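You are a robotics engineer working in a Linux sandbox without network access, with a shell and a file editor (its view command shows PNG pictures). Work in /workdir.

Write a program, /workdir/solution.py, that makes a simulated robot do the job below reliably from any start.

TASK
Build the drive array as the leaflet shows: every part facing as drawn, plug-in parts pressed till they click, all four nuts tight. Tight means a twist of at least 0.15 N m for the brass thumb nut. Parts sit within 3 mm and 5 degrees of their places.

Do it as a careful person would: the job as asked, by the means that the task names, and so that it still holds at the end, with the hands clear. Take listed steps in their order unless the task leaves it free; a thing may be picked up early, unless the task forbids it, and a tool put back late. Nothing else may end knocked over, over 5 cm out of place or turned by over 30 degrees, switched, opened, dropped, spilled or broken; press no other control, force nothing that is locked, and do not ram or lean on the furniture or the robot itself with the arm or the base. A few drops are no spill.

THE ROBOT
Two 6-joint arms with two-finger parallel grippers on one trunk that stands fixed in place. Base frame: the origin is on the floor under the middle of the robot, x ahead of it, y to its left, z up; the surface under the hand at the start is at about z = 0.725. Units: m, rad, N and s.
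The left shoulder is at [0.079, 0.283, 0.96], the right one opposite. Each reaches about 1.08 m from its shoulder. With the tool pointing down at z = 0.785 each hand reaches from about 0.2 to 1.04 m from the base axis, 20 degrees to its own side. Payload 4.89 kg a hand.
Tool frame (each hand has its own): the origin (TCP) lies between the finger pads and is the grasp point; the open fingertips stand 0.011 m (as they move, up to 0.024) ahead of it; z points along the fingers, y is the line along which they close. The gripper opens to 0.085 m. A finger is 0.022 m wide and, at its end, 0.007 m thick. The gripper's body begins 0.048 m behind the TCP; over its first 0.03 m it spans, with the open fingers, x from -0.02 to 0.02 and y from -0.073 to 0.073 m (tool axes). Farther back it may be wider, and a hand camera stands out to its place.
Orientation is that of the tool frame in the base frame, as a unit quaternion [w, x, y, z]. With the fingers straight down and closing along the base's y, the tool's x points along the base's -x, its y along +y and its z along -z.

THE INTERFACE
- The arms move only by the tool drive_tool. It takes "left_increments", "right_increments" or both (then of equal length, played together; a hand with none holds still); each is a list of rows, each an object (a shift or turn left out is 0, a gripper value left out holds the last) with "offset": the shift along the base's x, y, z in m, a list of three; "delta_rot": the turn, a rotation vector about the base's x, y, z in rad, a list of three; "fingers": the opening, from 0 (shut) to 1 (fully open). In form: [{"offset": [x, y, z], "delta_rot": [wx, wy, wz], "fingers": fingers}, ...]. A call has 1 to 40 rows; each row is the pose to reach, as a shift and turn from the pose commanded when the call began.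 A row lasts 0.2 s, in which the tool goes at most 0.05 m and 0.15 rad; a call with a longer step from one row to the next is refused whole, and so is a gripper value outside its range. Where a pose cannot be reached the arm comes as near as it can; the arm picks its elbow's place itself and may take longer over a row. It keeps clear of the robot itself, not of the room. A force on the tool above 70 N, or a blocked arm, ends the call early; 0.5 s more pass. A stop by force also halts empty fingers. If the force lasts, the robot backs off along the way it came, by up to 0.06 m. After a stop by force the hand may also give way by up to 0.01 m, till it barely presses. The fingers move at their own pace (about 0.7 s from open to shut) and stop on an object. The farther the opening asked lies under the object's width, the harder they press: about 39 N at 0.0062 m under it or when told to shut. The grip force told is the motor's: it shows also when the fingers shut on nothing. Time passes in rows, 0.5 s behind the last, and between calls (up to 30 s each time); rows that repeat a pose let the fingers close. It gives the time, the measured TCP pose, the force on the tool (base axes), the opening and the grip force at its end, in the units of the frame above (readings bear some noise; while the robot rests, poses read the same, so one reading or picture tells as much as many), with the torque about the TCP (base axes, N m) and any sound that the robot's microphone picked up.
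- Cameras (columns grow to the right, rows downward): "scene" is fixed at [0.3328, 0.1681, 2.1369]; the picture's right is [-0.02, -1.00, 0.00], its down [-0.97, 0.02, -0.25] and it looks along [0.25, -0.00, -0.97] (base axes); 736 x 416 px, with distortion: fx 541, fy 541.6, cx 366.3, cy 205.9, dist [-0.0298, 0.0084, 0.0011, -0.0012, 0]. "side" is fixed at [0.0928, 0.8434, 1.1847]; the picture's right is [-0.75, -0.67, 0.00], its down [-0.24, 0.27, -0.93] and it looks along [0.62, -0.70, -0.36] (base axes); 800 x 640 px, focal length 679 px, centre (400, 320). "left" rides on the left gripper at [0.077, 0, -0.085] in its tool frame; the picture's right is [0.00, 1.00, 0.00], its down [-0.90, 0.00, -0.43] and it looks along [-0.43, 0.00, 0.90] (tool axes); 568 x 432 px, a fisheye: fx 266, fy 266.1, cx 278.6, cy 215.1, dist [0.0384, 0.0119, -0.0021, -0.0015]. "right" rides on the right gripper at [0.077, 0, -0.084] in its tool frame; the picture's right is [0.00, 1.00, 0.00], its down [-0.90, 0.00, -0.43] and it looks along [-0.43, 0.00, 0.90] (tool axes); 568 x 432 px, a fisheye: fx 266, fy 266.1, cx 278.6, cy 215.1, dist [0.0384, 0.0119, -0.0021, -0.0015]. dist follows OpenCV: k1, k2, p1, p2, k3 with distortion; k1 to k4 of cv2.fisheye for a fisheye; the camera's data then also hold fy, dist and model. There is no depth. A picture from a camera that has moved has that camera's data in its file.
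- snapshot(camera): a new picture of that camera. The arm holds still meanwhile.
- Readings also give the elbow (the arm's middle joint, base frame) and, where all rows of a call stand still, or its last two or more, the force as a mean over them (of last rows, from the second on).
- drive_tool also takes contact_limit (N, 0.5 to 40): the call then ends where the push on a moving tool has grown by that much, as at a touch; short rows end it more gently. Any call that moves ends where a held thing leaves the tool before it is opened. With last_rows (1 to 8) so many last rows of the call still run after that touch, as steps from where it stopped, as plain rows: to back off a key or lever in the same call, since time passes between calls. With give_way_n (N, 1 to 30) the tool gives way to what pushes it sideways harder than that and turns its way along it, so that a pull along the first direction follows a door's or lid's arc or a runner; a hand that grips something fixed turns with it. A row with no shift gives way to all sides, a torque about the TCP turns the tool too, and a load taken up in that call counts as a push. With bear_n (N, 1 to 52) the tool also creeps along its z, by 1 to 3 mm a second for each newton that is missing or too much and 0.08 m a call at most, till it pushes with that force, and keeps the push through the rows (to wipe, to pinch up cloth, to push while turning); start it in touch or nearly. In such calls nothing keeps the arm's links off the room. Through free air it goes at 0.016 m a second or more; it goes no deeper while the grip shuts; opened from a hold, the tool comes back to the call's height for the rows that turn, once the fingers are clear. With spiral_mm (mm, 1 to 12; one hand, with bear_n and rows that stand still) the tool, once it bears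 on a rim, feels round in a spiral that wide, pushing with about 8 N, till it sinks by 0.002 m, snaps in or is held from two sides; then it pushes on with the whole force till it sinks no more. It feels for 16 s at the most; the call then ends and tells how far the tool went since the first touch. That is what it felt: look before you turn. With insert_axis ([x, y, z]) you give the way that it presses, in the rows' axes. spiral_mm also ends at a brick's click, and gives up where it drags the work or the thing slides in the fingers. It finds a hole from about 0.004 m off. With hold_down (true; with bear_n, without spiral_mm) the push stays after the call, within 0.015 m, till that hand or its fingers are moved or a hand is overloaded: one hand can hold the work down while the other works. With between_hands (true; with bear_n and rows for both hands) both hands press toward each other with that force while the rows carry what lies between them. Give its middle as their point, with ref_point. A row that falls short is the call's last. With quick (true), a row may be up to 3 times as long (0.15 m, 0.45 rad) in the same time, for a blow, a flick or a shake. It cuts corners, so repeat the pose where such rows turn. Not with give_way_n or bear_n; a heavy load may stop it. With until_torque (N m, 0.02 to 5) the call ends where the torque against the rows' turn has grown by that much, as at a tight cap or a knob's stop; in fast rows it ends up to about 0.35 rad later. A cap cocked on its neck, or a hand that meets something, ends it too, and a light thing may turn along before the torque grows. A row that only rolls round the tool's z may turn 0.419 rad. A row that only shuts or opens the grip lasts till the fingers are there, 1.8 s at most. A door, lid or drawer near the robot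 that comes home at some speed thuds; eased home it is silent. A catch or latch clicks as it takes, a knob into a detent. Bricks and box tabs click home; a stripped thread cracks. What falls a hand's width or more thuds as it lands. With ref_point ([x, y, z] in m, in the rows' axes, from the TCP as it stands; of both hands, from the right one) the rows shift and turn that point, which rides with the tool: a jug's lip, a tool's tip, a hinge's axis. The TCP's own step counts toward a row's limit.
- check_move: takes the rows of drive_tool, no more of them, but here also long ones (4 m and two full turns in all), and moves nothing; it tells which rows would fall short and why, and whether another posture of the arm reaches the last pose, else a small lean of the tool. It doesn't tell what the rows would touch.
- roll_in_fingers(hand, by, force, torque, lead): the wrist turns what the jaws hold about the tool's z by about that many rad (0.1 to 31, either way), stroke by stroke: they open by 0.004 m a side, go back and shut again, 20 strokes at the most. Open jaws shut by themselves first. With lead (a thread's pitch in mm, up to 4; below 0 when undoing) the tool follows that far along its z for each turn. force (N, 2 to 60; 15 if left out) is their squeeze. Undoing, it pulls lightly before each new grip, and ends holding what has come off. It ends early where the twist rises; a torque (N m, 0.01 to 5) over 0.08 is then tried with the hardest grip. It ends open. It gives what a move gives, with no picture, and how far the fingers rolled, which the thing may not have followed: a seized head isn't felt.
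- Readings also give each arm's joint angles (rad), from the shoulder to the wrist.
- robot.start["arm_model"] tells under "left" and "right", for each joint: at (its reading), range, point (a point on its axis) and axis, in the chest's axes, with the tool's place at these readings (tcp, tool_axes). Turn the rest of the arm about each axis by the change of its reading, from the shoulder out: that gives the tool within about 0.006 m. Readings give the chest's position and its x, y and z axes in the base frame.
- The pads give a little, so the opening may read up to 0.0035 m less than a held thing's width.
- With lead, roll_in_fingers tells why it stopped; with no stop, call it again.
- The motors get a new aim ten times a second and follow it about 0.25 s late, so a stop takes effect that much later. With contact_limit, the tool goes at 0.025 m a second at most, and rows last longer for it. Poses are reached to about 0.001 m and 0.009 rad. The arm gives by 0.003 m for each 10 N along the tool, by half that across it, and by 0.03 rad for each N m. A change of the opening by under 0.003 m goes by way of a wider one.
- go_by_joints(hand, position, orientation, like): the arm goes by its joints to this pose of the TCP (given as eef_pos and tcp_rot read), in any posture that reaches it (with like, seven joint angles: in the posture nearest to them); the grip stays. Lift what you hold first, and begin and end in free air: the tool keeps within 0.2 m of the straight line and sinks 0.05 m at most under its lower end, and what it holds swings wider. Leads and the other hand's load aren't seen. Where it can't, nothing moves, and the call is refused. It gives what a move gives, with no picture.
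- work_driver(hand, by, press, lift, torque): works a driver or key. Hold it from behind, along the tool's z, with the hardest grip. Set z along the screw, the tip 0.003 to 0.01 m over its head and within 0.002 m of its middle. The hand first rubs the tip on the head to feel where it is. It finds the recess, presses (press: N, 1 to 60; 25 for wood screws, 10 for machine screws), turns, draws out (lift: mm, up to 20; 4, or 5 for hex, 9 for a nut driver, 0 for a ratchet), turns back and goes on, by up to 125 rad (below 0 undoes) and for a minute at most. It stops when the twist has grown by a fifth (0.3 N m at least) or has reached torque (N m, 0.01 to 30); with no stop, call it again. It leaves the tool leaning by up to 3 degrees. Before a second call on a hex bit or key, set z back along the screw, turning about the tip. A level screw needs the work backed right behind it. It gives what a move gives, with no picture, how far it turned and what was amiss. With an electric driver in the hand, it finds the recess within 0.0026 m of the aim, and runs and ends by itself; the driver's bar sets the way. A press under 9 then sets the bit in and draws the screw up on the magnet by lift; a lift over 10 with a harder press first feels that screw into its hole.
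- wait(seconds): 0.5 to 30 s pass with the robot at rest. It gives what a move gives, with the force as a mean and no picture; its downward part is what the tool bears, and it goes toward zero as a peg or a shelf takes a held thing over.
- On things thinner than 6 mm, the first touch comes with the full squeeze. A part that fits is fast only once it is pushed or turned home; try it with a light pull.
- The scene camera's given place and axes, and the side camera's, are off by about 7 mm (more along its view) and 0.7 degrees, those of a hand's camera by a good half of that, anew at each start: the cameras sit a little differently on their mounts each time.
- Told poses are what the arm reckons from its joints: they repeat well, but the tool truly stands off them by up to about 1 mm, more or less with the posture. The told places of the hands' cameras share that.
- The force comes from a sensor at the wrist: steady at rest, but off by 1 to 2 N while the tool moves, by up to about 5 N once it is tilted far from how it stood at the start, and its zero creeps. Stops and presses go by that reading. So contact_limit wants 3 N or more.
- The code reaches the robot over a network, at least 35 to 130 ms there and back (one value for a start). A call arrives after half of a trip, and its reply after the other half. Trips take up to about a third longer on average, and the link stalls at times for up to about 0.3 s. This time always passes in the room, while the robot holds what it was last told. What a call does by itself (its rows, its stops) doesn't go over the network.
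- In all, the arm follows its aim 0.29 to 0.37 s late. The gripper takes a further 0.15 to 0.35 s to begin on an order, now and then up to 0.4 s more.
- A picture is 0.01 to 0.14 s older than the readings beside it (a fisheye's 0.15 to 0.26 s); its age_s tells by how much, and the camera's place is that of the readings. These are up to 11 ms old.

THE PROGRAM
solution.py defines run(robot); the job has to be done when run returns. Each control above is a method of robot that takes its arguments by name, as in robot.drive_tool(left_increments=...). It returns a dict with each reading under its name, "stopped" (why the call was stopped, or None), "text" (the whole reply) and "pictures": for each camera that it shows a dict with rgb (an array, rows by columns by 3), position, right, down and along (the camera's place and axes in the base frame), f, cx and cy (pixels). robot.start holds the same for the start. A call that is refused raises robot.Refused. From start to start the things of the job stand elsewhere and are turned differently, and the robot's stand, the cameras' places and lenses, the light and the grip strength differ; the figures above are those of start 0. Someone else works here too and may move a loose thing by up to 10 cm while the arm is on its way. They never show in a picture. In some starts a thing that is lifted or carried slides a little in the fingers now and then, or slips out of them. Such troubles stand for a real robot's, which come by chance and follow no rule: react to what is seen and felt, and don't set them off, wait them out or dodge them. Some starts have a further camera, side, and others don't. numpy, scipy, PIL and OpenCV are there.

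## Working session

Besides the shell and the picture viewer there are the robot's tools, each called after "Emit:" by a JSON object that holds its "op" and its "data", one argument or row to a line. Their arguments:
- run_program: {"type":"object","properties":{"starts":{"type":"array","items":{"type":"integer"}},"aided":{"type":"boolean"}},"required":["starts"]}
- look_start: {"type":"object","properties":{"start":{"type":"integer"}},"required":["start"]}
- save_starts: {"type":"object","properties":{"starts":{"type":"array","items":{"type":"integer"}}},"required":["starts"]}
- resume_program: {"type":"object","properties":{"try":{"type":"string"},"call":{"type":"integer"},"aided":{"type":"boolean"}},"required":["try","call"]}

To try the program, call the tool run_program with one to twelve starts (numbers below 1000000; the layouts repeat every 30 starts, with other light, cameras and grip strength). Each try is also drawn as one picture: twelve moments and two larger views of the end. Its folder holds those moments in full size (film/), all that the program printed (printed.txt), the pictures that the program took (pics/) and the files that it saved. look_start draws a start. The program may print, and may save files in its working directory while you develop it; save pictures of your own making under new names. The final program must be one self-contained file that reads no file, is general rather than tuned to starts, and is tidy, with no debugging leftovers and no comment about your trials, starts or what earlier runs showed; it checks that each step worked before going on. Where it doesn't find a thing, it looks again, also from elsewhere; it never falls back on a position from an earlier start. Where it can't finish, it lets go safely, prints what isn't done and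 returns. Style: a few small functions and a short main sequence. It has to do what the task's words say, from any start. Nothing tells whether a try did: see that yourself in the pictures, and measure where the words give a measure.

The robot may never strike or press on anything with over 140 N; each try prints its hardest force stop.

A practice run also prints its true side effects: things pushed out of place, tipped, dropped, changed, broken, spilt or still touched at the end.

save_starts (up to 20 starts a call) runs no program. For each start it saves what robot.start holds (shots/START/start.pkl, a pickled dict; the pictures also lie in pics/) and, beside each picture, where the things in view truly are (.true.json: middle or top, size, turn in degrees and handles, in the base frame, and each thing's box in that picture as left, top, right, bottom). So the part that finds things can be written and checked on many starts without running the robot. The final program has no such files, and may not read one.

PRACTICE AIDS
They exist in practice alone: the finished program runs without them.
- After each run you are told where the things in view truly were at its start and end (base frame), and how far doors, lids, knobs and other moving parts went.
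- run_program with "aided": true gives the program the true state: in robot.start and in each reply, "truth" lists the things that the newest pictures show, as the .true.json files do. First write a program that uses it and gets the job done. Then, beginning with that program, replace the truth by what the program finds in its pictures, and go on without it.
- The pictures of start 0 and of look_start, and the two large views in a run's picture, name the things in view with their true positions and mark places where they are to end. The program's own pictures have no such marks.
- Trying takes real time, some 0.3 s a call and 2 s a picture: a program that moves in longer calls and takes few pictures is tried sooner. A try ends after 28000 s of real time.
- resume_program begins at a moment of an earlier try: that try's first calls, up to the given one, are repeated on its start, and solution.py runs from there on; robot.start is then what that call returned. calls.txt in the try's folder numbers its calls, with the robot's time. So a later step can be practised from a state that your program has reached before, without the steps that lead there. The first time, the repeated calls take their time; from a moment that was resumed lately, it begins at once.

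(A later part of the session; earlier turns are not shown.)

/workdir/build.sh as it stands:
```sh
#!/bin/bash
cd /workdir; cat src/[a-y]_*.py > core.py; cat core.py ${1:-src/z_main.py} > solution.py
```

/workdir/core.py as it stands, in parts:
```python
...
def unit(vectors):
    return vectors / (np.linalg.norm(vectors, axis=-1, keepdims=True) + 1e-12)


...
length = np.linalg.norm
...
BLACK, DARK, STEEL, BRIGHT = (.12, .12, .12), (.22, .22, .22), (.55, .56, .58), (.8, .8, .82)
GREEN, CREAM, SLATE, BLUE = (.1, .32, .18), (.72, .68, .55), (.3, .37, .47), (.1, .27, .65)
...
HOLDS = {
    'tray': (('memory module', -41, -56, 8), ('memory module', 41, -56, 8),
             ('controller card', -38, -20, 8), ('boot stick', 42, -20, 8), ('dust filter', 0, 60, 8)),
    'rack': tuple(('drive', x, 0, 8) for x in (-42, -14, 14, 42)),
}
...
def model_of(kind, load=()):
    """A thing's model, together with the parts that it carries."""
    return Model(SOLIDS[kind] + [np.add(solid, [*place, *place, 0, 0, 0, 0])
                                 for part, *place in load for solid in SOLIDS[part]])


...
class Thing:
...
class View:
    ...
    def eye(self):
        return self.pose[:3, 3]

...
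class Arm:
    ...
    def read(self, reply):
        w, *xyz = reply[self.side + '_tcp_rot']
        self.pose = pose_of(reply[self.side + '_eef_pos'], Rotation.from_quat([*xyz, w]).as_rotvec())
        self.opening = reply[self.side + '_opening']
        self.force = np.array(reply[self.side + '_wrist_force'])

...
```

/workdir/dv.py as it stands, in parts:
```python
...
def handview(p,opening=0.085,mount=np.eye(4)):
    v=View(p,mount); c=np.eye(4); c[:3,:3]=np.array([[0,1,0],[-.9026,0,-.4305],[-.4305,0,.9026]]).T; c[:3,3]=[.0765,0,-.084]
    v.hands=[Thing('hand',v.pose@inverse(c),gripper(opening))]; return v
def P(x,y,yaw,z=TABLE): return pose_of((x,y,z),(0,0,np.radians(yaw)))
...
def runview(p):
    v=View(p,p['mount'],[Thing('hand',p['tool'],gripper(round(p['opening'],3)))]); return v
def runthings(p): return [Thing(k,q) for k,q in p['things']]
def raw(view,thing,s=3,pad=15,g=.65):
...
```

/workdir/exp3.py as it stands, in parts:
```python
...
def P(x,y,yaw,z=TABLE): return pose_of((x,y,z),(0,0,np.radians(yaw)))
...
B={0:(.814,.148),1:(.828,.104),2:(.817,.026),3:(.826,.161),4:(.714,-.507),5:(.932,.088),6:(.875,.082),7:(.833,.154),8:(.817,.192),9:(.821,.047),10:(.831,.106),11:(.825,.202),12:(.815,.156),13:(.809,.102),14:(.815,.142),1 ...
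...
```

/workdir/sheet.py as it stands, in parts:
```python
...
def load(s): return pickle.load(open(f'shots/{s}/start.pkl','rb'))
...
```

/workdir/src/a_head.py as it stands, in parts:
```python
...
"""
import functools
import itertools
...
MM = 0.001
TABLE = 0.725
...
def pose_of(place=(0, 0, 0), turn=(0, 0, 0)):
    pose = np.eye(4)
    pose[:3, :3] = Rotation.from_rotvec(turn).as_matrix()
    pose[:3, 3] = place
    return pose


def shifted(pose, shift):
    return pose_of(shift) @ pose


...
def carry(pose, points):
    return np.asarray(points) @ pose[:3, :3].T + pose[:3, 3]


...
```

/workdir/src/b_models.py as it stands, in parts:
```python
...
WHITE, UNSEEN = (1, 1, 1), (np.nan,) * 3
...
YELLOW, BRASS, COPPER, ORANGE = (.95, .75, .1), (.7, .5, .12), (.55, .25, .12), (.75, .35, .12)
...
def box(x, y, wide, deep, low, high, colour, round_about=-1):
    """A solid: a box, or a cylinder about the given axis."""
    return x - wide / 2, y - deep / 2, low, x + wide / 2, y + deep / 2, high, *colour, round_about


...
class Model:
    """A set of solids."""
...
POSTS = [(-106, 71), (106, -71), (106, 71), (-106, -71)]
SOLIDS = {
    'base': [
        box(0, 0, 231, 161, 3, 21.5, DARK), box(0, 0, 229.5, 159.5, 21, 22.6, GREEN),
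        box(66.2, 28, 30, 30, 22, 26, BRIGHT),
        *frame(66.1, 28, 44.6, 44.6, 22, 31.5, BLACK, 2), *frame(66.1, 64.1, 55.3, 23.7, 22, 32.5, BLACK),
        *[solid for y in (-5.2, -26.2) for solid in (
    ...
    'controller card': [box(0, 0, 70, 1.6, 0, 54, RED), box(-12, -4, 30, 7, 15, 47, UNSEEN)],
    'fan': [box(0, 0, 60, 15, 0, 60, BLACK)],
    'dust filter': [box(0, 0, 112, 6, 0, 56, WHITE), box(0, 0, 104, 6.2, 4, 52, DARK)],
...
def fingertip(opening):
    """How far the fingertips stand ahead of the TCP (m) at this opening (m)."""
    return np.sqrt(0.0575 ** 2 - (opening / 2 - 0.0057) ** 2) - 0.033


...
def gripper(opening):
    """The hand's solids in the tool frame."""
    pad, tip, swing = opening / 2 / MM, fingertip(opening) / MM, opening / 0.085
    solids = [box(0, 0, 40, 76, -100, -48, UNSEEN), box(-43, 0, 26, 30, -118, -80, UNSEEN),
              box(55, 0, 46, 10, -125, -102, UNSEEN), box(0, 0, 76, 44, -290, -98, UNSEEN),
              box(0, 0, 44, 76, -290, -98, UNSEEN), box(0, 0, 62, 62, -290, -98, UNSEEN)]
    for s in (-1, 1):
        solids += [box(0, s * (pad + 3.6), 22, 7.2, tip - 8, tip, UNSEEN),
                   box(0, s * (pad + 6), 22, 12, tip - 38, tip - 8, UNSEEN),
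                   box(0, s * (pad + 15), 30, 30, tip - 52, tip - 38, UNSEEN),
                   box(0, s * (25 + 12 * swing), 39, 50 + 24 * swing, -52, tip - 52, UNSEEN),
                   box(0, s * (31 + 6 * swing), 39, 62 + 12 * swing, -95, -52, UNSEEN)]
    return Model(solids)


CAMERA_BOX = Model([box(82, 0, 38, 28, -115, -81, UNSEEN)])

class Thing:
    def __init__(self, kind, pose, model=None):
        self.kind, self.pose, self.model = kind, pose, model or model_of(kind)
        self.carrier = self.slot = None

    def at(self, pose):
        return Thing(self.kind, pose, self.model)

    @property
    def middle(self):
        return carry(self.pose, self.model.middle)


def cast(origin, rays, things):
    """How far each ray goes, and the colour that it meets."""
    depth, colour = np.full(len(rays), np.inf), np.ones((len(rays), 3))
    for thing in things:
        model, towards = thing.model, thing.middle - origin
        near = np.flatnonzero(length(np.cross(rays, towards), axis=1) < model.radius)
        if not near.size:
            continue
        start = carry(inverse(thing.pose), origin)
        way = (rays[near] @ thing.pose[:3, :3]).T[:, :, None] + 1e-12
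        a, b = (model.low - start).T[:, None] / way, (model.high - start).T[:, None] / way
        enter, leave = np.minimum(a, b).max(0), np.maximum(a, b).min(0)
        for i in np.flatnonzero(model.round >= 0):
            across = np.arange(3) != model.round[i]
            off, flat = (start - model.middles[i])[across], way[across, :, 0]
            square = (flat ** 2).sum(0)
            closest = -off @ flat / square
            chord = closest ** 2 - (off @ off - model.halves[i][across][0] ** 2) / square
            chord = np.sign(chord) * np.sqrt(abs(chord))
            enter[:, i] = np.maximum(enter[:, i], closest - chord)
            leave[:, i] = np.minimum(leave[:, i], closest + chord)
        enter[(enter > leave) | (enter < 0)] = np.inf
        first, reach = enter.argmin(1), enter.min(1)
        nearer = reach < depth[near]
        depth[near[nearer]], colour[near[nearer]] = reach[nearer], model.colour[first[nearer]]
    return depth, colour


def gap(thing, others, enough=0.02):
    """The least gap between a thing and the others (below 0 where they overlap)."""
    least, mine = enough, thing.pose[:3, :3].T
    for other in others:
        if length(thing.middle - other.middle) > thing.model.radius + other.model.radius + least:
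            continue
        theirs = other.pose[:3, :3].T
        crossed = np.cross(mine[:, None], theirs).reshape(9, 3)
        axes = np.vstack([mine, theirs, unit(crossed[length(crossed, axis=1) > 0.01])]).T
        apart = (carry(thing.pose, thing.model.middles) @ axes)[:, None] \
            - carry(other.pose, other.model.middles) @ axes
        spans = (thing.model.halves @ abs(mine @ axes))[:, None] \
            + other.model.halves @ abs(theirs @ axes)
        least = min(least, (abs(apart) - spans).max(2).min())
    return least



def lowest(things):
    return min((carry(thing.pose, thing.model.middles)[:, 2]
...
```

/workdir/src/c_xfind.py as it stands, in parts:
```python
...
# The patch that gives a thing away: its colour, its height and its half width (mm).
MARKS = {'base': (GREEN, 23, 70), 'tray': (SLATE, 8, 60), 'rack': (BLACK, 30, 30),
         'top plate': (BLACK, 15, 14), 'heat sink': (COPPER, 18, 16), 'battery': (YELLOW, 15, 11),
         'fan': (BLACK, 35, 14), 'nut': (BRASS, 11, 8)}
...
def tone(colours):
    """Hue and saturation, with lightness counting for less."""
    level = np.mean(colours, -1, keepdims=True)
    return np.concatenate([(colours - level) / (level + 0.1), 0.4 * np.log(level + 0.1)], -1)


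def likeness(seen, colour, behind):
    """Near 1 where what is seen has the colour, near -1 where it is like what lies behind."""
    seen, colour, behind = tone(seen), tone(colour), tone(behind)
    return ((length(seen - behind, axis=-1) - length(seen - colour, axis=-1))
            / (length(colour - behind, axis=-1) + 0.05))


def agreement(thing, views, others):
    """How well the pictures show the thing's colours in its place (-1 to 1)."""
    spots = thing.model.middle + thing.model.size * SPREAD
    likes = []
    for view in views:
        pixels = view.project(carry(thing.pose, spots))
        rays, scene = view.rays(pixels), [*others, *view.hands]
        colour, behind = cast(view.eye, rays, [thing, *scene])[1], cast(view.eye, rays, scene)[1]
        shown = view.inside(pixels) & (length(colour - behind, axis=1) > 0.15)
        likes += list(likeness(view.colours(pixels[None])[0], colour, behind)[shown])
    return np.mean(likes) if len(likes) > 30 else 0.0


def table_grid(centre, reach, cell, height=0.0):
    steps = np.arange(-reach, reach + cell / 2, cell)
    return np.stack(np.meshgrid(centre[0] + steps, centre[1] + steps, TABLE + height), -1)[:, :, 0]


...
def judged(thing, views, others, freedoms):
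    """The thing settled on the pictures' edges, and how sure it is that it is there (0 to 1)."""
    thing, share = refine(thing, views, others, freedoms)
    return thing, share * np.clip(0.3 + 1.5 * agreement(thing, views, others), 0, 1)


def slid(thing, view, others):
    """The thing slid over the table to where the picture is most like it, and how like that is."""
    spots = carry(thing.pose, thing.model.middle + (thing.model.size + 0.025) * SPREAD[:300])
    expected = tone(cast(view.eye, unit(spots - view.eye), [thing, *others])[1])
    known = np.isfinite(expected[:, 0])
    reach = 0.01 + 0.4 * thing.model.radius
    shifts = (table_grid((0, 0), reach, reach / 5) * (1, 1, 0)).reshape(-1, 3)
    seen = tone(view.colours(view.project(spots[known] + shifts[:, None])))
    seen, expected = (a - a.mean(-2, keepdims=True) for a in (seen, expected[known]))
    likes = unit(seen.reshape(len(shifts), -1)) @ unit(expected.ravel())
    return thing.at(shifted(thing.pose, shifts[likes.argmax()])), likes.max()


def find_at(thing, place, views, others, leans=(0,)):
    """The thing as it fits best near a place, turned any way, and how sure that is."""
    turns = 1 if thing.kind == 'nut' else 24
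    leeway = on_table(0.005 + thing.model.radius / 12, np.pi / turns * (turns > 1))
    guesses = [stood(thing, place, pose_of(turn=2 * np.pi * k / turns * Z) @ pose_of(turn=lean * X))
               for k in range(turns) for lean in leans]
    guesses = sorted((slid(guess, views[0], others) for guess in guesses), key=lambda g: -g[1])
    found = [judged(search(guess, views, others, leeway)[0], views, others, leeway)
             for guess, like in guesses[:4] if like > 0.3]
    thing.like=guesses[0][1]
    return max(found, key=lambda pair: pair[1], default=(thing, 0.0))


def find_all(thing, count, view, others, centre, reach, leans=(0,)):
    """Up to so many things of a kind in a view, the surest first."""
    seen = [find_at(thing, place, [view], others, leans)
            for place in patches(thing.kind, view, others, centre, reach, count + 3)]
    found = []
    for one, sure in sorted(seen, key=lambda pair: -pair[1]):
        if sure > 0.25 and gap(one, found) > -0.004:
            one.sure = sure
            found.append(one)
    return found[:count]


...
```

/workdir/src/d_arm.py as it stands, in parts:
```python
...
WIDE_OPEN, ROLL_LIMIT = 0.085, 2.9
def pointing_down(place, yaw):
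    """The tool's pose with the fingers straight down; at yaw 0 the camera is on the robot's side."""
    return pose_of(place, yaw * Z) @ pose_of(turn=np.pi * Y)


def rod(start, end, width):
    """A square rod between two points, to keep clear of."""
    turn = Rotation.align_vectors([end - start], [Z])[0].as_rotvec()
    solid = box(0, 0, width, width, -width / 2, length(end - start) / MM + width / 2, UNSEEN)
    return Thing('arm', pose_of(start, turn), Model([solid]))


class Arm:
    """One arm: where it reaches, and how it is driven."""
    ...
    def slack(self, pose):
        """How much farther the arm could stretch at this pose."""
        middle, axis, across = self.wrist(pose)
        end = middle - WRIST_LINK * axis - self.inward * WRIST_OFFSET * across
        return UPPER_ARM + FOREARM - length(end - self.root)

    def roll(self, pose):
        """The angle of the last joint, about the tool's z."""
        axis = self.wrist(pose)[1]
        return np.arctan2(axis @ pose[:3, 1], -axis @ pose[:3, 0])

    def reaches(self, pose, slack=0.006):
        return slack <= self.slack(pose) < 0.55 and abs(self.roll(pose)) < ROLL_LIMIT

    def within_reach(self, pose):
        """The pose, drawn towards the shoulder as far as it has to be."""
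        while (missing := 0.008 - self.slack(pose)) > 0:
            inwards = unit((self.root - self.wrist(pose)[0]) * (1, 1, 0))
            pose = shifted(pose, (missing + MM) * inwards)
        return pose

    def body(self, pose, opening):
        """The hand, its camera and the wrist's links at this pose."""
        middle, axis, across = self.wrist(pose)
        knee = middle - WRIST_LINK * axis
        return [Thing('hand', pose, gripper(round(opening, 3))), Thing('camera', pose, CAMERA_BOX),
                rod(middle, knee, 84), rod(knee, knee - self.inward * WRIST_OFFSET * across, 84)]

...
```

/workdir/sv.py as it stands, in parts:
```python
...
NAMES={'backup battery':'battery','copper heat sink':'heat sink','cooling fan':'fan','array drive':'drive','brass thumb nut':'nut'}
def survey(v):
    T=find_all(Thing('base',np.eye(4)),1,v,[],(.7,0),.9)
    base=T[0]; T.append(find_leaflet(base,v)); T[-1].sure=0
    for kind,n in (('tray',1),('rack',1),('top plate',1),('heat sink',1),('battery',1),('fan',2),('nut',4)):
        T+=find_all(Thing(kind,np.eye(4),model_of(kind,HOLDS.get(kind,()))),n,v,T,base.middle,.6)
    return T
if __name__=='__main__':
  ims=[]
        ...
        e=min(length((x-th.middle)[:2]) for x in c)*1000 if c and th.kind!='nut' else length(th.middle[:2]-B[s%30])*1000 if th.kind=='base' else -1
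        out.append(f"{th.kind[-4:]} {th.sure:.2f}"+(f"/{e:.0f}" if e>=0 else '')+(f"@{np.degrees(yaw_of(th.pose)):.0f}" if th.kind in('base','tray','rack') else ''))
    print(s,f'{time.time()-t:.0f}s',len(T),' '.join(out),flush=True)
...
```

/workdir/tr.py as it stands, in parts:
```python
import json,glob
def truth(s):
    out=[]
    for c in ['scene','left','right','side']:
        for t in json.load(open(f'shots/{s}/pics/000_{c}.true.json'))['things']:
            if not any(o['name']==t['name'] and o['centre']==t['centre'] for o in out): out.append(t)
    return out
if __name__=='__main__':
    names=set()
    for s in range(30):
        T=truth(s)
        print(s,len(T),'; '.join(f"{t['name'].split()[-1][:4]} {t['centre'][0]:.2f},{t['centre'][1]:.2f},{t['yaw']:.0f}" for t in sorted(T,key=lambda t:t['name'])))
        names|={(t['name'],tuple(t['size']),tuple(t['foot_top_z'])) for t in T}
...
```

View /workdir/v/a.png

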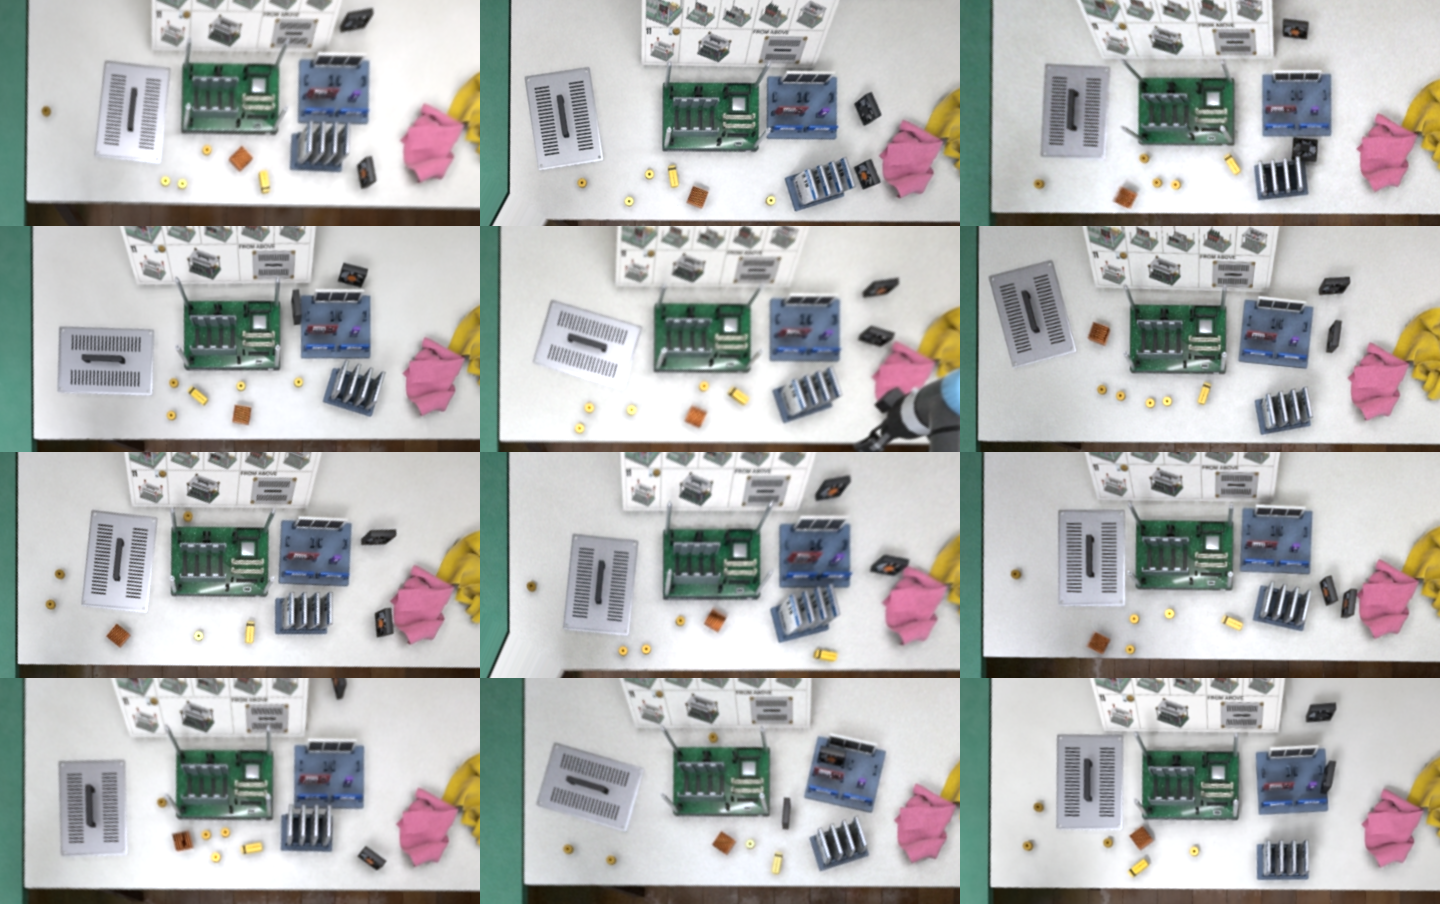

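```bash
cd /workdir && python - <<'E'
s=open('src/c_xfind.py').read()
a=s.index('def likeness'); b=s.index('def agreement')
s=s[:a]+'''def likeness(seen, colour, behind):
    """Near 1 where what is seen differs from what lies behind as the colour does, else near 0."""
    change, expected = tone(seen) - tone(behind), tone(colour) - tone(behind)
    aligned = np.maximum((unit(change) * unit(expected)).sum(-1), 0) ** 8
    ratio = length(change, axis=-1) / (length(expected, axis=-1) + 0.02)
    return aligned * np.minimum(np.minimum(1.6 * ratio, 2 / (ratio + 0.01)), 1)


'''+s[b:]
s=s.replace("(-1 to 1)","(0 to 1)")
s=s.replace("'rack': (BLACK, 30, 30),","'rack': (SLATE, 30, 50),").replace("'top plate': (BLACK, 15, 14)","'top plate': (STEEL, 3, 60)")
s=s.replace("""    return thing, share * np.clip(0.3 + 1.5 * agreement(thing, views, others), 0, 1)""","""    thing.parts=(share,agreement(thing, views, others),slid(thing,views[0],others,0)[1])
    return thing, np.prod(thing.parts)""")
s=s.replace("def slid(thing, view, others):","def slid(thing, view, others, k=1):").replace("shifts = (table_grid((0, 0), reach, reach / 5) * (1, 1, 0))","shifts = (table_grid((0, 0), reach, reach / 5) * (k, k, 0))")
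s=s.replace("    thing.like=guesses[0][1]\n","").replace("sure > 0.25","sure > 0.03").replace("count + 3","count + 4")
s=s.replace("    return found[:count]","    thing.rest=found[count:]\n    return found[:count]")
open('src/c_xfind.py','w').write(s)
s=open('sv.py').read()
s=s.replace("        T+=find_all(Thing(kind,np.eye(4),model_of(kind,HOLDS.get(kind,()))),n,v,T,base.middle,.6)","        q=Thing(kind,np.eye(4),model_of(kind,HOLDS.get(kind,()))); T+=find_all(q,n,v,T,base.middle,.6); T[-1].rest=q.rest")
s=s.replace("""f"{th.kind[-4:]} {th.sure:.2f}\"""","""f"{th.kind[-4:]} {pr(th)}\"""").replace("if th.kind in('base','tray','rack') else ''))","if th.kind in('base','tray','rack') else '')+(f' [{pr(th.rest[0])}]' if getattr(th,'rest',0) else ''))")
s=s.replace("if __name__","def pr(t): return ','.join(f'{100*x:.0f}' for x in getattr(t,'parts',()))\nif __name__")
open('sv.py','w').write(s)
E
./build.sh exp3.py; export OMP_NUM_THREADS=1 OPENBLAS_NUM_THREADS=1; (python sv.py 30 31 33 35 36 37 > /tmp/o1 2>&1 &) ; python sv.py 32 34 58 42 38 39; sleep 5; cat /tmp/o1
```

```text
32 15s 13 base 84,60,78/10@-90 flet  tray 80,82,80@-90 [42,20,57] rack 75,46,60@96 [32,51,38] late 89,63,79/24 [12,80,36] sink 80,84,83/19 [62,14,47] tery 85,53,75/18 [39,25,50] fan 100,73,71/17 fan 85,92,63/24 [43,43,42] nut 100,65,78 nut 99,62,80 nut 81,67,86 nut 74,50,76
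34 16s 12 base 77,61,79/20@-135 flet  tray 74,79,76@-135 rack 78,52,42@-116 [31,29,35] late 13,96,37/1055 [70,9,64] sink 94,77,87/19 [29,59,45] tery 95,59,80/18 [33,25,53] fan 99,92,84/22 fan 99,77,84/23 [45,45,46] nut 88,43,78 nut 61,27,43 nut 48,28,50
58 16s 13 base 81,64,80/4@-90 flet  tray 74,83,74@-87 rack 61,44,55@90 [25,43,54] late 80,46,75/14 sink 87,88,88/4 tery 87,69,82/6 [48,21,57] fan 99,93,89/1 fan 100,79,84/2 [51,42,53] nut 93,71,81 nut 87,69,81 nut 83,63,79 nut 74,31,51 [26,77,31]
42 15s 12 base 75,59,75/32@-90 flet  tray 67,74,69@-103 [37,28,38] rack 41,79,47@72 [62,35,53] late 77,41,54/22 [28,24,69] sink 100,86,89/24 [65,27,42] tery 82,31,69/27 [59,23,69] fan 100,69,89/25 fan 36,94,44/756 [74,40,49] nut 98,65,80 nut 100,62,80 nut 87,59,80
38 12s 13 base 81,63,76/17@-91 flet  tray 75,83,83@-92 rack 77,58,49@-103 [32,48,40] late 86,42,76/17 sink 82,87,87/16 tery 74,48,79/12 [31,29,52] fan 99,74,75/9 fan 41,50,59/451 [41,28,68] nut 90,62,80 nut 92,66,70 nut 71,58,81 nut 58,27,41
39 13s 13 base 77,61,81/12@-90 flet  tray 71,80,80@-90 [45,18,62] rack 83,58,58@-91 [30,57,38] late 89,54,77/14 [25,22,64] sink 85,85,84/13 [49,14,65] tery 74,58,81/10 [28,28,56] fan 99,85,84/10 fan 100,68,78/11 [55,65,65] nut 94,57,78 nut 73,61,83 nut 70,59,80 nut 78,37,81 [35,71,23]
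30 17s 12 base 75,64,83/24@-91 flet  tray 70,76,79@-91 rack 75,59,48@-94 [22,45,36] late 73,21,55/52 sink 99,82,88/19 tery 96,53,82/18 [38,26,50] fan 99,91,90/19 fan 100,64,77/14 [45,54,48] nut 91,52,77 nut 76,54,81 nut 33,79,22
31 16s 12 base 79,64,80/20@-90 flet  tray 76,83,77@-90 [34,26,39] rack 33,65,37@99 [36,43,29] late 79,27,67/6 sink 100,87,91/8 [66,14,42] tery 79,57,84/8 [37,81,47] fan 100,87,91/12 fan 100,71,72/11 [46,61,62] nut 96,71,87 nut 78,35,73 nut 41,69,22
33 18s 13 base 77,65,81/7@-90 flet  tray 66,83,76@-90 [39,21,56] rack 77,61,53@-108 [26,59,45] late 86,41,83/8 sink 99,82,89/8 [67,16,43] tery 81,66,81/8 [31,26,52] fan 92,86,89/10 fan 100,74,72/8 [47,96,52] nut 100,67,86 nut 97,64,82 nut 91,43,79 nut 79,41,77 [37,67,21]
35 14s 13 base 76,64,78/29@-90 flet  tray 77,83,82@-96 [33,19,56] rack 62,35,56@100 [31,75,30] late 89,80,84/17 sink 82,89,87/14 tery 90,58,79/16 [32,27,52] fan 98,94,88/18 fan 98,88,90/19 [66,52,27] nut 100,71,84 nut 93,66,85 nut 73,45,79 nut 42,29,37
36 14s 12 base 81,65,78/24@-90 flet  tray 72,84,83@-93 rack 70,32,54@90 [30,48,43] late 89,29,80/11 sink 100,90,90/11 [58,13,62] tery 81,48,82/10 [50,26,66] fan 100,94,90/6 fan 100,70,70/7 [72,69,59] nut 100,73,84 nut 100,69,83 nut 99,71,80
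37 13s 13 base 79,65,85/10@-90 flet  tray 70,80,79@-90 [37,28,44] rack 72,51,50@-75 [33,46,45] late 79,50,75/16 sink 86,79,85/7 [59,18,42] tery 77,76,81/7 [33,28,54] fan 99,74,76/9 fan 99,69,68/7 [56,50,54] nut 100,62,78 nut 87,61,82 nut 88,62,78 nut 81,56,76 [62,13,45]
```

```bash
cd /workdir && python - <<'E'
s=open('src/b_models.py').read()
a=s.index('class Thing:'); b=s.index('def cast')
s=s[:a]+'''class Thing:
    """A thing at a pose. Its load lists the parts that it carries, as (kind, x, y, z)."""

    def __init__(self, kind, pose, load=(), shape=None):
        self.kind, self.pose, self.load, self.shape = kind, pose, load, shape

    @property
    def model(self):
        return self.shape or model_of(self.kind, self.load)

    @property
    def middle(self):
        return carry(self.pose, self.model.middle)

    def at(self, pose):
        return Thing(self.kind, pose, self.load, self.shape)

    def part(self, slot):
        """The part in a slot of this thing, or, with no slot, the thing itself."""
        return Thing(slot[0], self.pose @ pose_of(np.array(slot[1:]) * MM)) if slot else self


'''+s[b:]
s=s.replace("    return least\n\n\n\ndef","    return least\n\n\ndef")
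s=s.replace("'fan': [box(0, 0, 60, 15, 0, 60, BLACK)],","'fan': [box(0, 0, 60, 15, 0, 60, BLACK), box(0, -7.5, 20, 0.4, 20, 40, ORANGE, 1)],")
open('src/b_models.py','w').write(s)
s=open('src/d_arm.py').read()
s=s.replace("Thing('arm', pose_of(start, turn), Model([solid]))","Thing('arm', pose_of(start, turn), shape=Model([solid]))")
s=s.replace("""[Thing('hand', pose, gripper(round(opening, 3))), Thing('camera', pose, CAMERA_BOX),
""","""[Thing('hand', pose, shape=gripper(round(opening, 3))),
                Thing('camera', pose, shape=CAMERA_BOX),
""")
open('src/d_arm.py','w').write(s)
s=open('dv.py').read()
s=s.replace("gripper(opening))]","shape=gripper(opening))]").replace("p['tool'],gripper(","p['tool'],shape=gripper(").replace("[Thing(k,q) for k,q in p['things']]","[Thing(*t) for t in p['things']]")
open('dv.py','w').write(s)
E
cat > src/f_plan.py <<'E'

# ---------------------------------------------------------------- planning grips

# The leaflet's steps in their order: each part, and where its underside ends up in the kit (mm).
SEATS = [('battery', 66.1, 64.1, 24), ('memory module', 64, -5.2, 25.5), ('memory module', 64, -26.2, 25.5),
         ('heat sink', 66.1, 28, 26.3), ('boot stick', 64, -69.6, 24), ('controller card', 64, -47.3, 26),
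         ('fan', -65, 50, 24), ('fan', 3, 50, 24), ('dust filter', -38.2, -66.1, 24),
         *[('drive', x, -12, 28) for x in (-82, -54, -26, 2)], ('top plate', 0, 0, 136),
         *[('nut', x, y, 139) for x, y in POSTS]]

# How many turns about the upright leave a part as it was.
SYMMETRY = {'heat sink': 2, 'top plate': 2, 'nut': 8}

# How a thing may be gripped: the turn of the fingers (degrees from closing along its y), the
# width there, the height of the fingertips, the places along it, and how far aside (mm).
GRIPS = {
    'battery': [(0, 18, 11, (0, -8, 8), 0)],
    'memory module': [(0, 4, 18, (0, -10, 10), 0)],
    'heat sink': [(90, 40, 12, (0, -6, 6), 0), (0, 40, 12, (0, -6, 6), 0)],
    'boot stick': [(0, 8, 27, (0,), 0), (90, 17, 27, (0,), 0)],
    'controller card': [(0, 1.6, 42, (20,), 0)],
    'fan': [(0, 15, 44, (0, -10, 10), 0), (90, 60, 42, (0,), 0)],
    'dust filter': [(0, 6, 41, (0, -18, 18, -30, 30), 0)],
    'drive': [(90, 9.5, 78, (0,), 0)],
    'top plate': [(0, 14, 14, (0,), 0)],
    'nut': [(turn, 22, 4, (0,), 0) for turn in range(0, 180, 30)],
    'base': [(0, 9, 52, (-12, -40), -46.3)],
    'tray': [(0, 11, 11, (42,), -20)],
}
TILTS = (0, 0.2, -0.2, 0.4, -0.4, 0.6, -0.6, 0.8, -0.8, 1.0, -1.0)

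Grip = collections.namedtuple('Grip', 'pose width cost')
Plan = collections.namedtuple('Plan', 'arm grip opening goal release cost')


@functools.cache
def grips_of(kind):
    """The tool's poses in a thing's frame, the plainest first; it tilts about the line of closing."""
    grips = []
    for turn, width, height, places, aside in GRIPS[kind]:
        for along, tilt, flip in itertools.product(places, TILTS, (0, np.pi)):
            tips = pointing_down(np.array([along, aside, height]) * MM, flip)
            pose = tips @ pose_of(turn=tilt * Y) @ pose_of(-fingertip(width * MM) * Z)
            cost = abs(tilt) + abs(along - places[0]) / 80 + width / 200
            grips.append(Grip(pose_of(turn=np.radians(turn) * Z) @ pose, width * MM, cost))
    return sorted(grips, key=lambda grip: grip.cost)


def twins(thing):
    """The poses in which a part lies just as it does."""
    count = SYMMETRY.get(thing.kind, 1)
    return [thing.pose @ pose_of(turn=2 * np.pi * k / count * Z) for k in range(count)]


def room_for(arm, pose, width, obstacles, rise):
    """How wide the fingers can open around a grip, and their clearance; None if it won't do."""
    if pose[2, 2] > -0.5 or abs(pose[2, 1]) > 0.2:
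        return None
    if not all(arm.reaches(shifted(pose, up * Z)) for up in (0, rise)):
        return None
    for spare, wanted in ((0.018, 0.005), (0.012, 0.002), (0.007, 0.001)):
        opening = min(width + spare, WIDE_OPEN)
        clearance = min(gap(piece, obstacles) for up in (0, 0.02, 0.045, 0.08)
                        for piece in arm.body(arm.above(pose, up), opening))
        if clearance > wanted:
            return opening, clearance


def plan_move(arms, part, goals, obstacles):
    """The best way to bring a part to one of the goals in one grip, or None. The first arm is preferred."""
    best = None
    for grip, (rank, arm) in itertools.product(grips_of(part.kind), enumerate(arms)):
        cost = grip.cost + 0.25 * rank
        if best and cost >= best.cost:
            continue
        start = room_for(arm, part.pose @ grip.pose, grip.width, obstacles, 0.03)
        for goal in goals if start else ():
            rise = np.clip(TABLE + 0.1 - goal[2, 3], 0.025, 0.06)
            if end := room_for(arm, goal @ grip.pose, grip.width, obstacles, rise):
                tight = 60 * max(0.005 - min(start[1], end[1]), 0)
                rolled = 0.02 * abs(arm.roll(goal @ grip.pose))
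                if not best or cost + tight + rolled < best.cost:
                    best = Plan(arm, grip, start[0], goal, end[0], cost + tight + rolled)
    return best
E
python - <<'E'
s=open('/workdir/src/a_head.py').read().replace("import functools","import collections\nimport functools"); open('/workdir/src/a_head.py','w').write(s)
s=open('/workdir/src/d_arm.py').read()
s=s.replace('''    def within_reach(self, pose):
        """The pose, drawn towards the shoulder as far as it has to be."""
        while (missing := 0.008 - self.slack(pose)) > 0:''','''    def above(self, pose, height=0.0):
        """The pose, raised, and drawn towards the shoulder as far as it then has to be."""
        pose = shifted(pose, height * Z)
        while (missing := 0.004 - self.slack(pose)) > 0:''')
open('/workdir/src/d_arm.py','w').write(s)
E
./build.sh exp3.py
cat > pl.py <<'E'
from sv import *
class R: pass
def world(s):
    r=R(); r.start=load(s); arms=[Arm(r,x) for x in('left','right')]
    base=Thing('base',P(*B[s],-135 if s==4 else -90)); T=[base,Thing('room',base.pose),Thing('leaflet',base.pose@pose_of((0,.11,0),1.016*X)@pose_of(.15*Y))]; parts=[]
    for t in truth(s):
        kind=NAMES.get(t['name'],t['name'])
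        if kind not in SOLIDS: continue
        p=P(*t['centre'][:2],t['yaw'],t['foot_top_z'][0])
        if kind=='controller card': p=p@pose_of((0,0.0037,0))
        if not any(q.kind==kind and length(q.pose[:3,3]-p[:3,3])<.005 for q in parts): parts.append(Thing(kind,p))
    return arms,T,parts
if __name__=='__main__':
  for s in map(int,sys.argv[1:]):
    arms,T,parts=world(s); base=T[0]; out=[]; t0=time.time()
    for sh in np.arange(0,.12,.01):
        b=base.at(base.pose@pose_of(-sh*Y))
        if all(any(a.slack(pointing_down(b.part(q).pose[:3,3]+.05*Z,0))>.006 for a in arms) for q in SEATS[-4:]): break
    base.pose=b.pose
    for seat in SEATS:
        c=[p for p in parts if p.kind==seat[0]]
        if not c: out.append('-'); base.load+=(seat,); continue
        pl=[(plan_move(arms,p,twins(base.part(seat)),T+[q for q in parts if q is not p and (sh==0 or q.kind not in('battery','heat sink'))]),p) for p in c]
        ok=[x for x in pl if x[0]]
        if ok:
            q,p=min(ok,key=lambda x:x[0].cost); out.append(f'{seat[0][:3]}{q.arm.side[0].upper()}{q.cost:.1f}'); arms.sort(key=lambda a:a is not q.arm)
        else: p=c[0]; out.append(f'**{seat[0][:6]}**')
        parts.remove(p); base.load+=(seat,)
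    print(s,f'{time.time()-t0:.0f}s drag{sh*100:.0f}',' '.join(out[:14]),flush=True)
E
export OMP_NUM_THREADS=1 OPENBLAS_NUM_THREADS=1; (python pl.py $(seq 15 29) > /tmp/o1 2>&1 &) ; python pl.py $(seq 0 14); sleep 8; cat /tmp/o1
```

```text
0 6s drag2 batL0.2 memL0.0 **memory** heaL0.3 booL0.3 conL0.3 fanL0.3 **fan** dusR0.5 driL0.4 driL0.2 driL0.2 driL0.2 topL0.1
1 4s drag5 batL0.4 memL0.2 memL0.5 heaL0.3 booR0.3 conR0.3 fanR0.6 fanR0.4 dusR0.3 driR0.4 driR0.4 driR0.2 driR0.2 topL0.3
2 5s drag0 batR0.5 memR0.0 memR0.3 heaR0.3 booR0.1 conR0.3 fanR0.6 **fan** dusR0.3 driR0.4 driR0.4 driR0.2 driR0.2 topL0.3
3 12s drag2 batL0.2 memL0.2 **memory** heaL0.3 booL0.3 conL0.3 **fan** fanR1.3 dusR0.5 driL0.4 driL0.2 driL0.2 driL0.2 topL0.1
4 3s drag0 batR0.7 memR0.2 memR0.4 heaR0.3 booR0.1 conR0.3 fanR0.2 fanR0.2 dusR0.3 driR0.2 driR0.2 driR0.2 driR0.2 topR0.1
5 7s drag11 **batter** memR0.3 memR0.3 heaL0.5 booR0.3 **contro** fanR0.9 **fan** **dust f** driL0.4 driL0.2 driL0.2 driL0.4 topL0.3
6 8s drag9 **batter** memR0.4 **memory** heaL0.5 booR0.3 conR0.3 fanR0.6 fanR0.4 dusR0.7 driR0.4 driR0.4 driR0.2 driR0.2 topL0.3
7 5s drag3 batL0.3 memL0.0 memL0.8 heaL0.3 booL0.3 conL0.3 fanL0.9 **fan** dusR0.7 driL0.4 driL0.2 driL0.2 driL0.2 topL0.1
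8 4s drag0 batL0.2 memL0.1 memL0.4 heaL0.3 booL0.1 conL0.3 fanL0.3 fanL0.6 dusR0.9 driL0.4 driL0.2 driL0.2 driL0.2 topL0.1
9 11s drag2 batR0.5 memR0.0 **memory** heaR0.5 booR0.1 conR0.3 fanR0.6 fanR1.0 dusR0.3 driR0.4 driR0.2 driR0.2 driR0.2 topL0.3
10 4s drag5 batL0.2 memL0.2 memL0.5 heaL0.5 booR0.3 conR0.3 **fan** **fan** dusR0.3 driR0.4 driR0.4 driR0.4 driR0.2 topL0.3
11 4s drag0 batL0.2 memL0.0 memL0.3 heaL0.3 booL0.3 conL0.3 fanL0.3 **fan** dusR1.0 driL0.5 driL0.2 driL0.2 driL0.2 topL0.1
12 7s drag1 **batter** memL0.2 memL0.6 heaL0.3 booR0.3 conR0.3 fanL1.0 fanL0.8 dusR0.7 driL0.4 driL0.2 driL0.2 driL0.2 topL0.1
13 4s drag3 batR0.5 memR0.2 memR0.3 heaR0.3 booR0.1 conR0.3 fanL0.5 fanR0.7 dusR0.3 driR0.4 driR0.4 driR0.2 driR0.2 topL0.3
14 7s drag2 batL0.3 memL0.1 memL0.3 heaL0.3 booL0.3 conL0.3 fanL0.4 **fan** dusR0.5 driL0.4 driL0.2 driL0.2 driL0.2 topL0.1
15 5s drag0 batL0.2 memL0.2 memL0.8 heaL0.3 booL0.1 conL0.3 fanL0.3 fanL0.3 dusL0.5 driL0.1 driL0.2 driL0.2 driL0.2 topL0.1
16 6s drag8 batR0.5 memR0.0 memR0.3 **heat s** booR0.1 conR0.3 fanR0.6 **fan** dusR0.3 driR0.4 driR0.2 driR0.2 driR0.2 topL0.3
17 7s drag1 batL0.2 memL0.0 **memory** heaL0.3 booL0.3 conL0.3 fanL0.3 **fan** dusR0.7 driL0.4 driL0.2 driL0.2 driL0.2 topL0.1
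18 4s drag2 batL0.2 memL0.0 memL0.3 heaL0.3 booL0.3 conL0.3 fanL0.3 fanL0.6 dusR0.5 driL0.5 driL0.2 driL0.2 driL0.2 topL0.1
19 10s drag8 batR0.5 memR0.2 memR0.3 **heat s** booR0.1 conR0.3 fanL0.5 fanR0.7 **dust f** driR0.4 driR0.4 driR0.2 driR0.2 topL0.3
20 5s drag0 **batter** memL0.0 memL0.3 heaL0.3 booL0.1 conL0.3 fanL0.7 **fan** dusL0.7 driL0.2 driL0.2 driL0.2 driL0.2 topL0.1
21 4s drag2 batL0.2 memL0.0 memL0.4 heaL0.3 booL0.1 conL0.3 fanL0.4 **fan** dusR0.7 driL0.4 driL0.2 driL0.2 driL0.2 topL0.1
22 4s drag0 batR0.6 memR0.2 memR0.4 heaR0.3 booR0.1 conR0.3 fanR0.6 fanR0.4 dusR0.3 driR0.4 driR0.2 driR0.2 driR0.2 topL0.3
23 4s drag0 batL0.2 memL0.0 memL0.3 heaL0.3 booL0.1 conL0.3 fanL0.3 **fan** dusR0.9 driL0.4 driL0.2 driL0.2 driL0.2 topL0.1
24 3s drag0 batL0.2 memL0.0 memL0.3 heaL0.3 booL0.5 conL0.3 fanL0.3 fanL1.1 dusL0.7 driL0.2 driL0.2 driL0.2 driL0.2 topL0.1
25 4s drag3 batL0.2 memL0.2 memL0.3 heaL0.3 booR0.3 conR0.3 fanL0.5 **fan** dusR0.7 driL0.4 driL0.2 driL0.2 driL0.2 topL0.1
26 8s drag1 **batter** memL0.4 **memory** heaL0.3 booL0.3 conL0.3 fanL0.3 fanL0.3 dusR0.5 driL0.4 driL0.2 driL0.2 driL0.2 topL0.1
27 4s drag1 batL0.3 memL0.0 memL0.3 heaL0.3 booL0.3 conL0.3 fanL0.3 fanL0.5 dusR0.7 driL0.4 driL0.2 driL0.2 driL0.2 topL0.1
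28 5s drag11 **batter** memR0.3 memR0.3 **heat s** booR0.1 **contro** fanR0.9 **fan** **dust f** driL0.4 driL0.2 driL0.2 driL0.2 topL0.1
29 3s drag2 batR0.5 memR0.0 memR0.3 heaR0.3 booR0.1 conR0.3 fanL0.5 fanR0.7 dusR0.3 driR0.4 driR0.2 driR0.2 driR0.2 topL0.3
```

```bash
cd /workdir && cat > t4.py <<'E'
from pl import *
arms,T,parts=world(0); base=T[0]
print(arms[0].root, arms[1].root)
for q in SEATS[-4:]:
    p=base.part(q).pose[:3,3]; print(p,[[round(a.slack(pointing_down(p+h*Z,0)),3) for h in (0,.02,.05)] for a in arms])
print(arms[0].slack(pointing_down((.977,.356,.785),0)))
for s in (0,):
    for seat in SEATS[:2]: base.load+=(seat,)
    goal=base.part(SEATS[2]).pose
    for g in grips_of('memory module')[:8]:
        pose=goal@g.pose; print(round(g.cost,2),[round(gap(x,T)*1000,1) for x in arms[0].body(pose,.011)], [ [round(gap(x,T+[q for q in parts if q is not p])*1000,1) for x in arms[0].body(p.pose@g.pose,.011)][:2] for p in parts if p.kind=='memory module'])
E
python t4.py
```

```text
[0.0599 0.4201 0.9601] [ 0.0599 -0.4199  0.9601]
[0.885 0.254 0.864] [[np.float64(0.072), np.float64(0.067), np.float64(0.06)], [np.float64(-0.151), np.float64(-0.154), np.float64(-0.16)]]
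[0.743 0.042 0.864] [[np.float64(0.132), np.float64(0.128), np.float64(0.12)], [np.float64(0.089), np.float64(0.084), np.float64(0.077)]]
[0.885 0.042 0.864] [[np.float64(0.006), np.float64(0.002), np.float64(-0.004)], [np.float64(-0.032), np.float64(-0.035), np.float64(-0.042)]]
[0.743 0.254 0.864] [[np.float64(0.209), np.float64(0.204), np.float64(0.195)], [np.float64(-0.046), np.float64(-0.049), np.float64(-0.055)]]
0.004721116197746511
0.02 [np.float64(1.5), 20.0, 20.0, 20.0] [[np.float64(-5.6), 20.0], [np.float64(11.5), 20.0]]
0.02 [np.float64(1.5), 20.0, 20.0, 20.0] [[np.float64(-5.6), 20.0], [np.float64(11.5), 20.0]]
0.14 [np.float64(1.5), 20.0, 20.0, 20.0] [[np.float64(-5.6), 20.0], [np.float64(1.5), 20.0]]
0.14 [np.float64(1.5), 20.0, 20.0, 20.0] [[np.float64(-5.6), 20.0], [np.float64(1.5), 20.0]]
0.14 [np.float64(1.5), 20.0, 20.0, 20.0] [[np.float64(-5.6), 20.0], [np.float64(14.5), 20.0]]
0.14 [np.float64(1.5), 20.0, 20.0, 20.0] [[np.float64(-5.6), 20.0], [np.float64(14.5), 20.0]]
0.22 [np.float64(-2.2), 20.0, 20.0, 20.0] [[np.float64(-7.7), 20.0], [np.float64(13.5), 20.0]]
0.22 [np.float64(1.5), 20.0, 20.0, 20.0] [[np.float64(-6.9), 20.0], [np.float64(-5.4), 20.0]]
```

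```bash
cd /workdir && python - <<'E'
s=open('src/b_models.py').read()
a=s.index("    for s in (-1, 1):\n        solids += [box(0, s * (pad + 3.6)"); b=s.index("    return Model(solids)")
s=s[:a]+'''    links = np.linspace((pad + 25, tip - 50), (55.5 + 7 * swing, -65 - 22 * swing), 7)
    for s in (-1, 1):
        solids += [box(0, s * (pad + 3.6), 22, 7.2, tip - 10, tip, UNSEEN),
                   box(0, s * (pad + 6), 22, 12, tip - 38, tip - 10, UNSEEN),
                   box(0, s * (pad / 2 + 11), 39, pad + 22, -50, tip - 38, UNSEEN),
                   box(0, s * 45, 30, 20, -92, -60, UNSEEN),
                   *[box(0, s * y, 30, 15, z - 7, z + 7, UNSEEN) for y, z in links]]
'''+s[b:]
open('src/b_models.py','w').write(s)
E
sed -i "s/'memory module': \[(0, 4, 18, (0, -10, 10), 0)\]/'memory module': [(0, 4, 21, (0, -10, 10), 0)]/" src/f_plan.py; ./build.sh exp3.py
cat > t4.py <<'E'
from pl import *
for s in range(30):
  arms,T,parts=world(s); base=T[0]
  out=[]
  for p in parts:
    if p.kind=='memory module':
        o=[q for q in parts if q is not p]+T
        r=[max(gap(arms[0].body(p.pose@pose_of(turn=lean*X)@g.pose,.011)[0],o)*1000 for g in grips_of(p.kind) if g.cost<c) for lean,c in ((0,.05),(0,.4),(0,.8),(-.04,.4))]
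        if r[0]<4: out.append(np.round(r,1))
    if p.kind in('dust filter','controller card','boot stick'):
        r=[max(a.slack(p.pose@pose_of(turn=lean*X)@g.pose)*1000 for g in grips_of(p.kind) for a in arms if g.cost<c) for lean,c in ((0,.05),(0,.7),(0,1.1),(.04,.7))]
        if r[1]<15: out.append((p.kind,np.round(r)))
  if out: print(s,*out)
E
python t4.py
```

```text
0 [-0.8 -0.8 -0.8  1.5]
3 [ 3.6  9.2 14.5 12.8]
4 [ 1.2 15.3 15.3 13.6]
5 ('dust filter', array([-51.,  -3.,  11.,   8.]))
6 [1.3 1.5 1.5 5.3]
7 [-0.8  4.4  4.4  4.7]
9 [-7.9 -7.3 -1.6 -5.7]
12 [ 1.8  9.6 14.6  8.3]
17 [-2.5 -2.5 -1.1  1.3]
19 ('dust filter', array([-6., 10., 10., 21.]))
21 [2.5 6.  6.  7.6]
22 [-0.2 14.5 14.5 12.8]
26 [-1.2  8.5  8.5  7.2] [-1.6 -1.3  8.1  1.4]
28 ('dust filter', array([-47., -20., -17.,  -9.]))
```

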